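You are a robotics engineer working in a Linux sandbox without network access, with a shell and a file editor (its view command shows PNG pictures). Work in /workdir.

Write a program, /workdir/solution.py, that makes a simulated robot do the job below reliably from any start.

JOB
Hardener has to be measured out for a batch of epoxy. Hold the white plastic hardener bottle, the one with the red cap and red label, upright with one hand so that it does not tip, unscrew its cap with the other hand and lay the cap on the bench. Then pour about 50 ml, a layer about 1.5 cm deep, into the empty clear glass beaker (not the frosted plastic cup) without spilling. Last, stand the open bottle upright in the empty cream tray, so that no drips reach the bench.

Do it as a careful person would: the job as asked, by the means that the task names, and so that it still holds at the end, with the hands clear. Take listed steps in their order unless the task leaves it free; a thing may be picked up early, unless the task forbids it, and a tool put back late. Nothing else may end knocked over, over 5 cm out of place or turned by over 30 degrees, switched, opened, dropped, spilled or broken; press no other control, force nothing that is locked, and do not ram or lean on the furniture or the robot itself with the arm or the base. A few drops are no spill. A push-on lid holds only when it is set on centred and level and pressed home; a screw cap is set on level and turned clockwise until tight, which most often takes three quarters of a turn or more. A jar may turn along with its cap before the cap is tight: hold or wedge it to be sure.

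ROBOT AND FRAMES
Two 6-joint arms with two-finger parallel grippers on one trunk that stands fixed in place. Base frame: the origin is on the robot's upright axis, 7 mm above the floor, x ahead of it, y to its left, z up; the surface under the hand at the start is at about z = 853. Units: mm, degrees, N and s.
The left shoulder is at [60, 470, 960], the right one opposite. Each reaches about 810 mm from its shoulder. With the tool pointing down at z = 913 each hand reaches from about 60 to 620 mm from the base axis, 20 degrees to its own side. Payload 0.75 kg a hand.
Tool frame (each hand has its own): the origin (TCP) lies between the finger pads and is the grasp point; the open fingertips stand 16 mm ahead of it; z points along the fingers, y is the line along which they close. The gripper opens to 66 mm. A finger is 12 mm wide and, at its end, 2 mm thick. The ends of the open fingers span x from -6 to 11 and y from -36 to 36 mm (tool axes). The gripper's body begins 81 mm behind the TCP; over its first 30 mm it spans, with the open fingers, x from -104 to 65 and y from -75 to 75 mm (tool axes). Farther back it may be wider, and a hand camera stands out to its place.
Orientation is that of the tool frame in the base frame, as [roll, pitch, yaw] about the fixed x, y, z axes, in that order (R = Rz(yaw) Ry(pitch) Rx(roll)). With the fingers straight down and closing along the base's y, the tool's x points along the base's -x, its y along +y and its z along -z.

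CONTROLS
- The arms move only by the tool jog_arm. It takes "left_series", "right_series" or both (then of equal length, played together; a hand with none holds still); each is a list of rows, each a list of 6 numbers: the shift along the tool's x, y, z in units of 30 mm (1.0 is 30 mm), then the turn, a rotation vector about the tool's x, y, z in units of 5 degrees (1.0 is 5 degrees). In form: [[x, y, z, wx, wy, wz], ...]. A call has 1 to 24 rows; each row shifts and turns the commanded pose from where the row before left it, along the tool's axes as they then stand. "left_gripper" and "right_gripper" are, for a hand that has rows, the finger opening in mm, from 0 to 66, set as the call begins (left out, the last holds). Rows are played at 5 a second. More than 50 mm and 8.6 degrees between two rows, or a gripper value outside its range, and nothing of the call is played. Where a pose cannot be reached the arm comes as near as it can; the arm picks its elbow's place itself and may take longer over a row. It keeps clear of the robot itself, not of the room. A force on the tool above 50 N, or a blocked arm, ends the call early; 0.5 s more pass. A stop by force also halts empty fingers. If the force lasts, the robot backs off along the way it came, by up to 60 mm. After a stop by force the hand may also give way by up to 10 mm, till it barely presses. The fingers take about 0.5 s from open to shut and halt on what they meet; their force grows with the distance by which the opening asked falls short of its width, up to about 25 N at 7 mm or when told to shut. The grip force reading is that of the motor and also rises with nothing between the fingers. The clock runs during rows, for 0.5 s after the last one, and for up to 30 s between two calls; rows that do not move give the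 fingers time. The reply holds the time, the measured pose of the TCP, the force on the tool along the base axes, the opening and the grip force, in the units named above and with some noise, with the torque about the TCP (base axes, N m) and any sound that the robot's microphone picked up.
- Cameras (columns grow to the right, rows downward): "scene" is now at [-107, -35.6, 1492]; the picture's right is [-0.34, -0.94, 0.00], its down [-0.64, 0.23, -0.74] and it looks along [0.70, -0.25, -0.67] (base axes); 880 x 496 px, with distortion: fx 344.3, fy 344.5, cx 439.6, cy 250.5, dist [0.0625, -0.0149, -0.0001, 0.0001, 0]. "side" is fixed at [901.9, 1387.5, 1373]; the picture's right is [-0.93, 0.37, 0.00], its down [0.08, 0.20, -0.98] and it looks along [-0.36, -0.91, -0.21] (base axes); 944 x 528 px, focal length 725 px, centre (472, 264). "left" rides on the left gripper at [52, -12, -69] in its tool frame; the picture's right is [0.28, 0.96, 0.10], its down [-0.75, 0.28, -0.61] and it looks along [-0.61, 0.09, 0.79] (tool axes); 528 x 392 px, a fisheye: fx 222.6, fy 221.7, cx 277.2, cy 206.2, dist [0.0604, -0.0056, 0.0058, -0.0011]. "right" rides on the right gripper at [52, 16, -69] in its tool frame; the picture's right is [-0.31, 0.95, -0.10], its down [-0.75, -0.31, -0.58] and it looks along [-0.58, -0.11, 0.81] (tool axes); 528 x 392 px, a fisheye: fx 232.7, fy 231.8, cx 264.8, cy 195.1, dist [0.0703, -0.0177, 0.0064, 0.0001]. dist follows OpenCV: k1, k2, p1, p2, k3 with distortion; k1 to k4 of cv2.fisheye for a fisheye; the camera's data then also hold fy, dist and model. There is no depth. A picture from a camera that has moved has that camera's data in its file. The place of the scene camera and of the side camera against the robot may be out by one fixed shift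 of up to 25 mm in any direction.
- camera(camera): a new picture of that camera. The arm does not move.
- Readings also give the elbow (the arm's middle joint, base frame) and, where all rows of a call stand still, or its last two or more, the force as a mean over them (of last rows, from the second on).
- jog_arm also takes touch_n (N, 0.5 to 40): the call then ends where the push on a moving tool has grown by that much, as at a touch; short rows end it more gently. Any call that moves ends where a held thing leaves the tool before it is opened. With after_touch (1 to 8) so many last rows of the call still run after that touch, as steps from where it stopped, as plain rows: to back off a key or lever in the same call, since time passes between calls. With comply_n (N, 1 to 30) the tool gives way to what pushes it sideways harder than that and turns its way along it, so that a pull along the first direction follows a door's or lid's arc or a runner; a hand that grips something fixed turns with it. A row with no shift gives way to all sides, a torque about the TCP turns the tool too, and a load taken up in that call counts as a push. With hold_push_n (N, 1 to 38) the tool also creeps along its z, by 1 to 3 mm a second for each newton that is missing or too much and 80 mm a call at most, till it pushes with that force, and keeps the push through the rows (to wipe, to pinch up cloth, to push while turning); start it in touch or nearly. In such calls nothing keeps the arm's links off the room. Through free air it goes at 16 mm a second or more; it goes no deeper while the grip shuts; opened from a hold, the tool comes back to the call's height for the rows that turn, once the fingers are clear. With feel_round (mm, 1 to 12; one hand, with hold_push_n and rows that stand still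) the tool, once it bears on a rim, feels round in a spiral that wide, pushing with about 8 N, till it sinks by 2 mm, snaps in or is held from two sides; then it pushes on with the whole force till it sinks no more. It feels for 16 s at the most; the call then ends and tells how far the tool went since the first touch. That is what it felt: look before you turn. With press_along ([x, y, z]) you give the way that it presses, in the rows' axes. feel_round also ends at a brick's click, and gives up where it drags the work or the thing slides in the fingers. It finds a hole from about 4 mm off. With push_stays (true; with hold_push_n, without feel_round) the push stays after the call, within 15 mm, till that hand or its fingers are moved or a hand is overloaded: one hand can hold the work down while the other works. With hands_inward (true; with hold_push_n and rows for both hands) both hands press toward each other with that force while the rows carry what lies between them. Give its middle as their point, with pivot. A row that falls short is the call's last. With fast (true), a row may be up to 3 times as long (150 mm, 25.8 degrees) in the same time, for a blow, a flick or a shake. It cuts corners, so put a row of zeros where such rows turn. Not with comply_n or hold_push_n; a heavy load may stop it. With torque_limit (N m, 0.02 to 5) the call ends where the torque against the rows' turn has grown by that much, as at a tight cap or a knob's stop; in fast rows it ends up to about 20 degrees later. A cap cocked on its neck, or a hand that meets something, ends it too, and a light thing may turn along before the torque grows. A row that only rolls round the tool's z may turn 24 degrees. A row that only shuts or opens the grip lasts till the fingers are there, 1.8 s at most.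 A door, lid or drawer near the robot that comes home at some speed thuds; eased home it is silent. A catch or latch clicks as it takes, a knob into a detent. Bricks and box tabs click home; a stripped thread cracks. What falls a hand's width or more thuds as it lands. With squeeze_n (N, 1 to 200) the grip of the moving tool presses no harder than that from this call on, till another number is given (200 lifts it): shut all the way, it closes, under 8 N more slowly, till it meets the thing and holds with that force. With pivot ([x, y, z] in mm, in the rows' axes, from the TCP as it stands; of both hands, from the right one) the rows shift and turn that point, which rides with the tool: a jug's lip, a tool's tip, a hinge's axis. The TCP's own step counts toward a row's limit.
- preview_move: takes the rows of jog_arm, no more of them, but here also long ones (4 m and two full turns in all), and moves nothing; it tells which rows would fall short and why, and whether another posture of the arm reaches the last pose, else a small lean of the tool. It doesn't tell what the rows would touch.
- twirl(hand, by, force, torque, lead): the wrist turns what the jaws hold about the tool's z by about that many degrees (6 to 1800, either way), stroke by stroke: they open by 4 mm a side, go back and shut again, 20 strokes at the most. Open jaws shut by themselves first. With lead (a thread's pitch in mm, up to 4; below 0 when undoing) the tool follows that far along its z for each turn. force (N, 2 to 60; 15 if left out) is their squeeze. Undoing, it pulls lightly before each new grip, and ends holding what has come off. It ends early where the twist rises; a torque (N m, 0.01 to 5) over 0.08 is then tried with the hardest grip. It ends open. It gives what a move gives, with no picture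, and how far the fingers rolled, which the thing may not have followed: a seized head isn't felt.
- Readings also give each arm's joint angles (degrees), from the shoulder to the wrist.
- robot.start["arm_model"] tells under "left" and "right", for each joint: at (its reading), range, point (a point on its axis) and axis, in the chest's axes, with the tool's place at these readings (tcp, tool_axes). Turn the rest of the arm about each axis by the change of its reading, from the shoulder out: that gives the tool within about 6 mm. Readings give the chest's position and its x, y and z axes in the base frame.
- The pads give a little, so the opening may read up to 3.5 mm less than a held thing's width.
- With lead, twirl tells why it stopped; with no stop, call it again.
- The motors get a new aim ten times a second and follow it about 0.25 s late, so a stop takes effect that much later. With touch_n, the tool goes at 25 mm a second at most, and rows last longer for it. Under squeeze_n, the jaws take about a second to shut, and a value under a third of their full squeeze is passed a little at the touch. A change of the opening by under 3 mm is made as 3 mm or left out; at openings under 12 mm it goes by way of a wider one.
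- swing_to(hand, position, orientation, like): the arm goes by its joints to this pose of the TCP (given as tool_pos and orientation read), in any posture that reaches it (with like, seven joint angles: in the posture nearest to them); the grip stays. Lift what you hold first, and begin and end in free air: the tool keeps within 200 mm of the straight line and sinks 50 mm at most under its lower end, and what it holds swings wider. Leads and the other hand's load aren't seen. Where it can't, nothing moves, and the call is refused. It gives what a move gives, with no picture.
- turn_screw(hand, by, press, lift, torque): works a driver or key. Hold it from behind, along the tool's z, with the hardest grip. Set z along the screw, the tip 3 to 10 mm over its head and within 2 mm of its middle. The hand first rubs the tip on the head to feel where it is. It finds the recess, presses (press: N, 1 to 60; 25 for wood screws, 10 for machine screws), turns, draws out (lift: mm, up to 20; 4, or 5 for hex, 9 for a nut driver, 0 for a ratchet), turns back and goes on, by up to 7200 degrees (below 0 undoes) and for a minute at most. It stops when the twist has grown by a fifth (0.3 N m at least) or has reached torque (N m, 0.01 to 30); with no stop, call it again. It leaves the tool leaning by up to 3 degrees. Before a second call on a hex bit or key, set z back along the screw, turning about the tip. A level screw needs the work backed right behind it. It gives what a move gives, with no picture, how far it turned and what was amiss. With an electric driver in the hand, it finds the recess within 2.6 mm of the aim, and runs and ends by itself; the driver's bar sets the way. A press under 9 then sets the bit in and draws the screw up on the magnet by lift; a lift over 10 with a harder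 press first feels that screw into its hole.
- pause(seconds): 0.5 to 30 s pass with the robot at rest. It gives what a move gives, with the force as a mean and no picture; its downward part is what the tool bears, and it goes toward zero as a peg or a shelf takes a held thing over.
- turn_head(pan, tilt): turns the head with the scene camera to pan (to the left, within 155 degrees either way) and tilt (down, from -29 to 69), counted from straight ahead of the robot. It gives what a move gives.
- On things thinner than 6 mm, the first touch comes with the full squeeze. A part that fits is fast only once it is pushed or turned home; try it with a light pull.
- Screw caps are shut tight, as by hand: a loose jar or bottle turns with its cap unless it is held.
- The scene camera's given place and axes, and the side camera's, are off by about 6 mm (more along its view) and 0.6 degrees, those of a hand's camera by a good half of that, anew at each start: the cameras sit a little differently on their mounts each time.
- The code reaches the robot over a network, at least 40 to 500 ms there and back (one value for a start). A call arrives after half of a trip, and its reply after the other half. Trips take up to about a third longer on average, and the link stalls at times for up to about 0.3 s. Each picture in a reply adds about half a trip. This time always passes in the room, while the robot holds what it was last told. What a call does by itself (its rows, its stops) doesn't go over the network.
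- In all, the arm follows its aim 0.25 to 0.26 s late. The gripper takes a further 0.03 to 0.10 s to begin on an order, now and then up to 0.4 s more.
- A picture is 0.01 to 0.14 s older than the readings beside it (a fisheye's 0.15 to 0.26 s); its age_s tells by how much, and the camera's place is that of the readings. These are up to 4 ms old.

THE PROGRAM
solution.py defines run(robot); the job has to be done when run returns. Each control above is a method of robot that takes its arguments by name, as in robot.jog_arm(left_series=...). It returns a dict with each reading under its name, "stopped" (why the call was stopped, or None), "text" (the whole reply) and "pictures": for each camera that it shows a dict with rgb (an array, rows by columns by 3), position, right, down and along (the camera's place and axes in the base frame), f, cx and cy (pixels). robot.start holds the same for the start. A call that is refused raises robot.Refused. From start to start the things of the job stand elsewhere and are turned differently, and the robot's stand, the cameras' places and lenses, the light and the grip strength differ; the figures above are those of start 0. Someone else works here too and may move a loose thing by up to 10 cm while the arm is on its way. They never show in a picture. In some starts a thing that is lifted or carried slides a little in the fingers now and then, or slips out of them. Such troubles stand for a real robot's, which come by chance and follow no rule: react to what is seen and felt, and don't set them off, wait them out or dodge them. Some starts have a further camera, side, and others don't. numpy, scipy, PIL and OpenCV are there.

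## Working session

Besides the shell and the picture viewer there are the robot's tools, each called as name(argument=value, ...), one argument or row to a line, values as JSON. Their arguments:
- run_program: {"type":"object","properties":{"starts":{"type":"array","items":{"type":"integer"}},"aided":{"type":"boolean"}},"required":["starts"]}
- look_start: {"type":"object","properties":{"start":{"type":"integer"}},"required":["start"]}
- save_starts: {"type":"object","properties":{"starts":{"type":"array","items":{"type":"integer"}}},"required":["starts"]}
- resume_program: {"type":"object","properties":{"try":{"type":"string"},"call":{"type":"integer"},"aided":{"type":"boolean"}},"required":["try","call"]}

Start 0 reads:
time_s: 0.0
left_tool_pos: [277.4, 86.2, 1153.1]
left_orientation: [179.2, -0.4, 180.0]
left_force: [0.6, -1.6, 1.8]
left_wrist_torque: [0.13, 0.0, 0.01]
left_gripper_width: 66.1
left_grip_force: 0.1
left_joint angles: [60.5, 25.5, 0.0, 35.1, 0.0, 120.3, 60.4]
left_elbow: [150.0, 311.0, 1204.9]
right_tool_pos: [261.3, -126.9, 1153.6]
right_orientation: [-179.4, -0.4, -180.0]
right_force: [-0.4, 0.8, -0.1]
right_wrist_torque: [-0.03, 0.02, 0.02]
right_gripper_width: 66.1
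right_grip_force: 0.0
right_joint angles: [59.6, 12.4, 0.0, 55.4, 0.1, 112.9, 59.6]
right_elbow: [122.0, -364.1, 1239.9]
chest position: [0.1, 0.2, 960.2]
chest axes: [[1.0, 0.0, 0.0], [0.0, 1.0, 0.0], [0.0, 0.0, 1.0]]
head pan, tilt: [-19.6, 42.4]
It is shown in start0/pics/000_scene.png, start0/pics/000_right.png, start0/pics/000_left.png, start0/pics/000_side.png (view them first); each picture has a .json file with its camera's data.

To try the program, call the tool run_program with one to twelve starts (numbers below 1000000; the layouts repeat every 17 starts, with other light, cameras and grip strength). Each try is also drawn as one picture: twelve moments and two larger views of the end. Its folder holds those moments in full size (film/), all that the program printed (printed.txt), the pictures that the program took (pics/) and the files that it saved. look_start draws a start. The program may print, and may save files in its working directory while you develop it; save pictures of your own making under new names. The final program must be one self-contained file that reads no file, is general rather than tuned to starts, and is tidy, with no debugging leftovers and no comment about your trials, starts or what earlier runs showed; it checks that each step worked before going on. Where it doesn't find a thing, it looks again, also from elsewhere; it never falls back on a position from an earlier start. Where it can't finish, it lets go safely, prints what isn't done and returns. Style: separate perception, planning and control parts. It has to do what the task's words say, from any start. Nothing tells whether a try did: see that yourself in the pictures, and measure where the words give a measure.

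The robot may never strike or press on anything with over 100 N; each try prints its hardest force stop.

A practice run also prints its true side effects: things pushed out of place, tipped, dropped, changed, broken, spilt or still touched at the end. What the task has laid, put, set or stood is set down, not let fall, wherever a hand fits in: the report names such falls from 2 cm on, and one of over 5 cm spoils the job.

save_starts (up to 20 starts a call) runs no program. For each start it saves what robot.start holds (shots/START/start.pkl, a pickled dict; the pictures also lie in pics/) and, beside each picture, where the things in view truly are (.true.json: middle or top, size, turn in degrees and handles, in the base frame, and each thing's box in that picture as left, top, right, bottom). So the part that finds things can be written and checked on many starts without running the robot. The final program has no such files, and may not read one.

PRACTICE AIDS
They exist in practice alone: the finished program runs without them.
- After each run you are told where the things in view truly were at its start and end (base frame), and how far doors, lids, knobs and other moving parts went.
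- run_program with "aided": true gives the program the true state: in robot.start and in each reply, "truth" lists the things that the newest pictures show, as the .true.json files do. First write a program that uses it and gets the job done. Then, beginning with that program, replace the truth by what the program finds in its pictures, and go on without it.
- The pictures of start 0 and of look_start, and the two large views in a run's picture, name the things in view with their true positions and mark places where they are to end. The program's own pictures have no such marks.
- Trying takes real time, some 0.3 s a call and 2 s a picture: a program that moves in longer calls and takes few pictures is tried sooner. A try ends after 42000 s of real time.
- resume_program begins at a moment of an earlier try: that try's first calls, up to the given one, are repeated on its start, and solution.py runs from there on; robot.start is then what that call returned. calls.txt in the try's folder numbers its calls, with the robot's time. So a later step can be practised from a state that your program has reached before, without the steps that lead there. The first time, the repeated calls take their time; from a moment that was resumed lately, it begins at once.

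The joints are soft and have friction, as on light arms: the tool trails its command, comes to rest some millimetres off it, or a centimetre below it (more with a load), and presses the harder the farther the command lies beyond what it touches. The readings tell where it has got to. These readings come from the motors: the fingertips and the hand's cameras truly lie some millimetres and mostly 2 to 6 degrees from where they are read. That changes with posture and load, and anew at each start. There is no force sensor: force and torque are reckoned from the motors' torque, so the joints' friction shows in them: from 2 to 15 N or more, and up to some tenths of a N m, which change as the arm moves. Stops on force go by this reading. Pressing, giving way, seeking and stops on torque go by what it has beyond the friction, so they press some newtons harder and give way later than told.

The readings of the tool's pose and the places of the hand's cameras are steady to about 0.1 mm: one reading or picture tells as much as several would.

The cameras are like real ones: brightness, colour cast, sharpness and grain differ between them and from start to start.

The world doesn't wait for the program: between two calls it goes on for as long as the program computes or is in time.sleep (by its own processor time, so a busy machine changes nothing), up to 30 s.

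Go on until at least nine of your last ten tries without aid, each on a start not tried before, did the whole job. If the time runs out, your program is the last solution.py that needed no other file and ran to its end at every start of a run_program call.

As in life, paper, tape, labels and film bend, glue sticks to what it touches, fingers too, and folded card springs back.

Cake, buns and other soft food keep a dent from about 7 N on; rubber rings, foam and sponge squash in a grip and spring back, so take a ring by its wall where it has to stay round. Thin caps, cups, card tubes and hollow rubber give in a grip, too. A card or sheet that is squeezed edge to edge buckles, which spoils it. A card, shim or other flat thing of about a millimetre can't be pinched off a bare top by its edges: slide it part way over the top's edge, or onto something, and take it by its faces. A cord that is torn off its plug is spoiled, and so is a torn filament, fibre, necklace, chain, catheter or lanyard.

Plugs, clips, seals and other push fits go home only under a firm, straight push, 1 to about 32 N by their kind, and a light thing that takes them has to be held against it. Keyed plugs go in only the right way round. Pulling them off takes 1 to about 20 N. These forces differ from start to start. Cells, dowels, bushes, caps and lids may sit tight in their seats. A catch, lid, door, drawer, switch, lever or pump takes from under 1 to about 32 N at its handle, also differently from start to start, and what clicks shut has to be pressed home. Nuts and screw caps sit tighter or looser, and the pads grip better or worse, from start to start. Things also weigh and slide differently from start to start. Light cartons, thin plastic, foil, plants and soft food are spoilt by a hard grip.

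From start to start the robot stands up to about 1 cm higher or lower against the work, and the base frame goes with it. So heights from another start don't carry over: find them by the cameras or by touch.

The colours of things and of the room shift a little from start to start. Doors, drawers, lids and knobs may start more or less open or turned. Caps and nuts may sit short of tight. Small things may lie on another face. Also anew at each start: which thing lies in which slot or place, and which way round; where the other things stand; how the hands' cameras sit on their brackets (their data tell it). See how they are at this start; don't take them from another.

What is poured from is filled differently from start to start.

```bash
cd /workdir; ls -laR . | head -60; cat start0/pics/*.json; nproc; free -g; python3 -c "import cv2, scipy, numpy, sys; print(cv2.__version__, scipy.__version__, numpy.__version__, sys.version)"
```

```text
.:
total 16
drwxr-xr-x  4 agent agent 4096 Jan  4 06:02 .
drwxr-xr-x 22 root  root  4096 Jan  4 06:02 ..
drwxr-xr-x  2 agent agent 4096 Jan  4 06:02 pics
drwxr-xr-x  3 agent agent 4096 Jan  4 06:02 start0

./pics:
total 8
drwxr-xr-x 2 agent agent 4096 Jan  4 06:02 .
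drwxr-xr-x 4 agent agent 4096 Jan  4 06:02 ..

./start0:
total 12
drwxr-xr-x 3 agent agent 4096 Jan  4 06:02 .
drwxr-xr-x 4 agent agent 4096 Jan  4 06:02 ..
drwxr-xr-x 2 agent agent 4096 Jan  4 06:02 pics

./start0/pics:
total 2016
drwxr-xr-x 2 agent agent   4096 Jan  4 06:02 .
drwxr-xr-x 3 agent agent   4096 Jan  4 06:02 ..
-rw-r--r-- 1 agent agent    271 Jan  1  1970 000_left.json
-rw-r--r-- 1 agent agent 321820 Jan  1  1970 000_left.png
-rw-r--r-- 1 agent agent    269 Jan  1  1970 000_right.json
-rw-r--r-- 1 agent agent 315579 Jan  1  1970 000_right.png
-rw-r--r-- 1 agent agent    277 Jan  1  1970 000_scene.json
-rw-r--r-- 1 agent agent 592482 Jan  1  1970 000_scene.png
-rw-r--r-- 1 agent agent    193 Jan  1  1970 000_side.json
-rw-r--r-- 1 agent agent 799198 Jan  1  1970 000_side.png
{"position": [224.6, 73.8, 1222.2], "right": [-0.275, 0.9575, -0.0871], "down": [0.7497, 0.2703, 0.604], "along": [0.6019, 0.1008, -0.7922], "f": 222.6, "cx": 277.2, "cy": 206.2, "fy": 221.7, "dist": [0.0604, -0.0056, 0.0058, -0.0011], "model": "fisheye", "age_s": 0.178}{"position": [210.3, -109.9, 1222.2], "right": [0.3111, 0.9467, 0.0843], "down": [0.755, -0.3, 0.583], "along": [0.5771, -0.1177, -0.8081], "f": 232.7, "cx": 264.8, "cy": 195.1, "fy": 231.8, "dist": [0.0703, -0.0177, 0.0064, 0.0001], "model": "fisheye", "age_s": 0.203}{"position": [-107.0, -35.6, 1492.0], "right": [-0.3353, -0.9421, 0.0], "down": [-0.6353, 0.2261, -0.7384], "along": [0.6956, -0.2476, -0.6744], "f": 344.3, "cx": 439.6, "cy": 250.5, "fy": 344.5, "dist": [0.0625, -0.0149, -0.0001, 0.0001, 0], "model": "radial", "age_s": 0.045}{"position": [901.9, 1387.5, 1373.0], "right": [-0.9309, 0.3652, 0.0], "down": [0.0771, 0.1964, -0.9775], "along": [-0.357, -0.91, -0.211], "f": 725.3, "cx": 472.0, "cy": 264.0, "age_s":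 0.027}2
               total        used        free      shared  buff/cache   available
Mem:               3           0           3           0           0           3
Swap:              0           0           0
4.12.0 1.16.1 2.3.5 3.13.15 (main, Aug  5 2026, 12:25:43) [GCC 15.3.0]
```

View /workdir/start0/pics/000_scene.png

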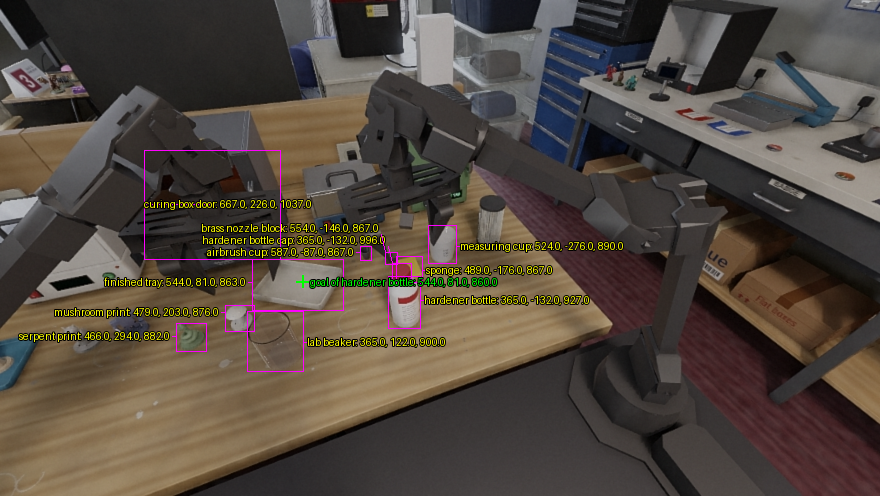

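View /workdir/start0/pics/000_right.png

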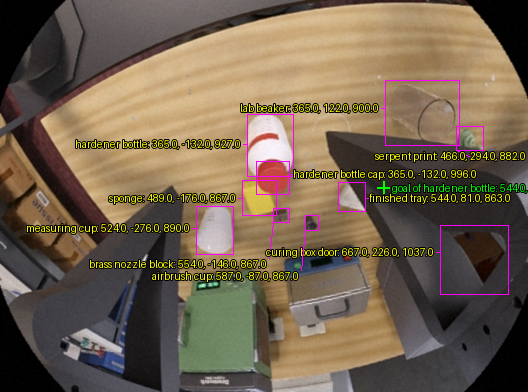

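View /workdir/start0/pics/000_left.png

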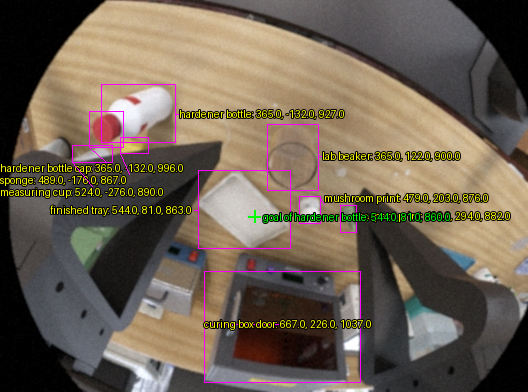

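View /workdir/start0/pics/000_side.png

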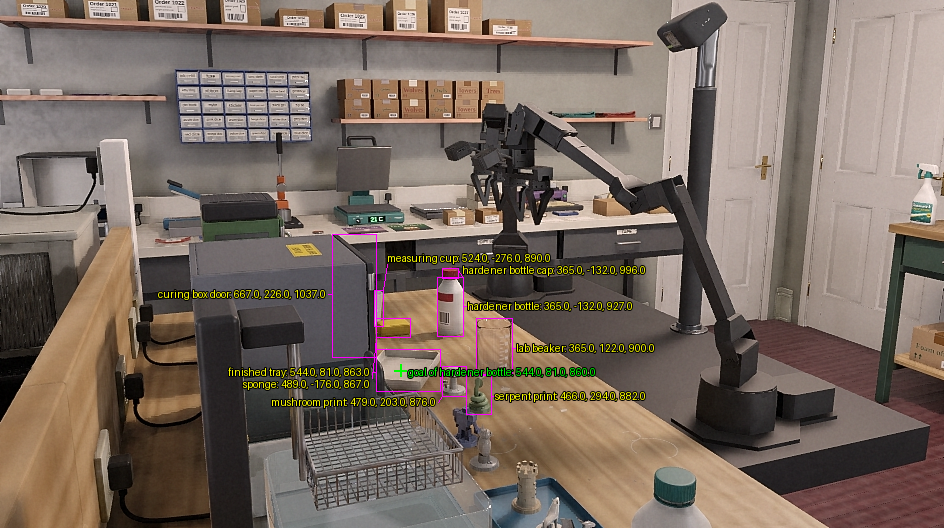

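save_starts(
  starts=[0,1,2,3,4,5,6,7,8,9,10,11,12,13,14,15,16],
)

```text
shots/0: start.pkl, pics/000_scene.true.json, pics/000_right.true.json, pics/000_left.true.json, pics/000_side.true.json
shots/1: start.pkl, pics/000_scene.true.json, pics/000_right.true.json, pics/000_left.true.json, pics/000_side.true.json
shots/2: start.pkl, pics/000_scene.true.json, pics/000_right.true.json, pics/000_left.true.json, pics/000_side.true.json
shots/3: start.pkl, pics/000_scene.true.json, pics/000_right.true.json, pics/000_left.true.json, pics/000_side.true.json
shots/4: start.pkl, pics/000_scene.true.json, pics/000_right.true.json, pics/000_left.true.json, pics/000_side.true.json
shots/5: start.pkl, pics/000_scene.true.json, pics/000_right.true.json, pics/000_left.true.json, pics/000_side.true.json
shots/6: start.pkl, pics/000_scene.true.json, pics/000_right.true.json, pics/000_left.true.json, pics/000_side.true.json
shots/7: start.pkl, pics/000_scene.true.json, pics/000_right.true.json, pics/000_left.true.json, pics/000_side.true.json
shots/8: start.pkl, pics/000_scene.true.json, pics/000_right.true.json, pics/000_left.true.json, pics/000_side.true.json
shots/9: start.pkl, pics/000_scene.true.json, pics/000_right.true.json, pics/000_left.true.json, pics/000_side.true.json
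shots/10: start.pkl, pics/000_scene.true.json, pics/000_right.true.json, pics/000_left.true.json, pics/000_side.true.json
shots/11: start.pkl, pics/000_scene.true.json, pics/000_right.true.json, pics/000_left.true.json, pics/000_side.true.json
shots/12: start.pkl, pics/000_scene.true.json, pics/000_right.true.json, pics/000_left.true.json, pics/000_side.true.json
shots/13: start.pkl, pics/000_scene.true.json, pics/000_right.true.json, pics/000_left.true.json, pics/000_side.true.json
shots/14: start.pkl, pics/000_scene.true.json, pics/000_right.true.json, pics/000_left.true.json, pics/000_side.true.json
shots/15: start.pkl, pics/000_scene.true.json, pics/000_right.true.json, pics/000_left.true.json, pics/000_side.true.json
shots/16: start.pkl, pics/000_scene.true.json, pics/000_right.true.json, pics/000_left.true.json, pics/000_side.true.json
```

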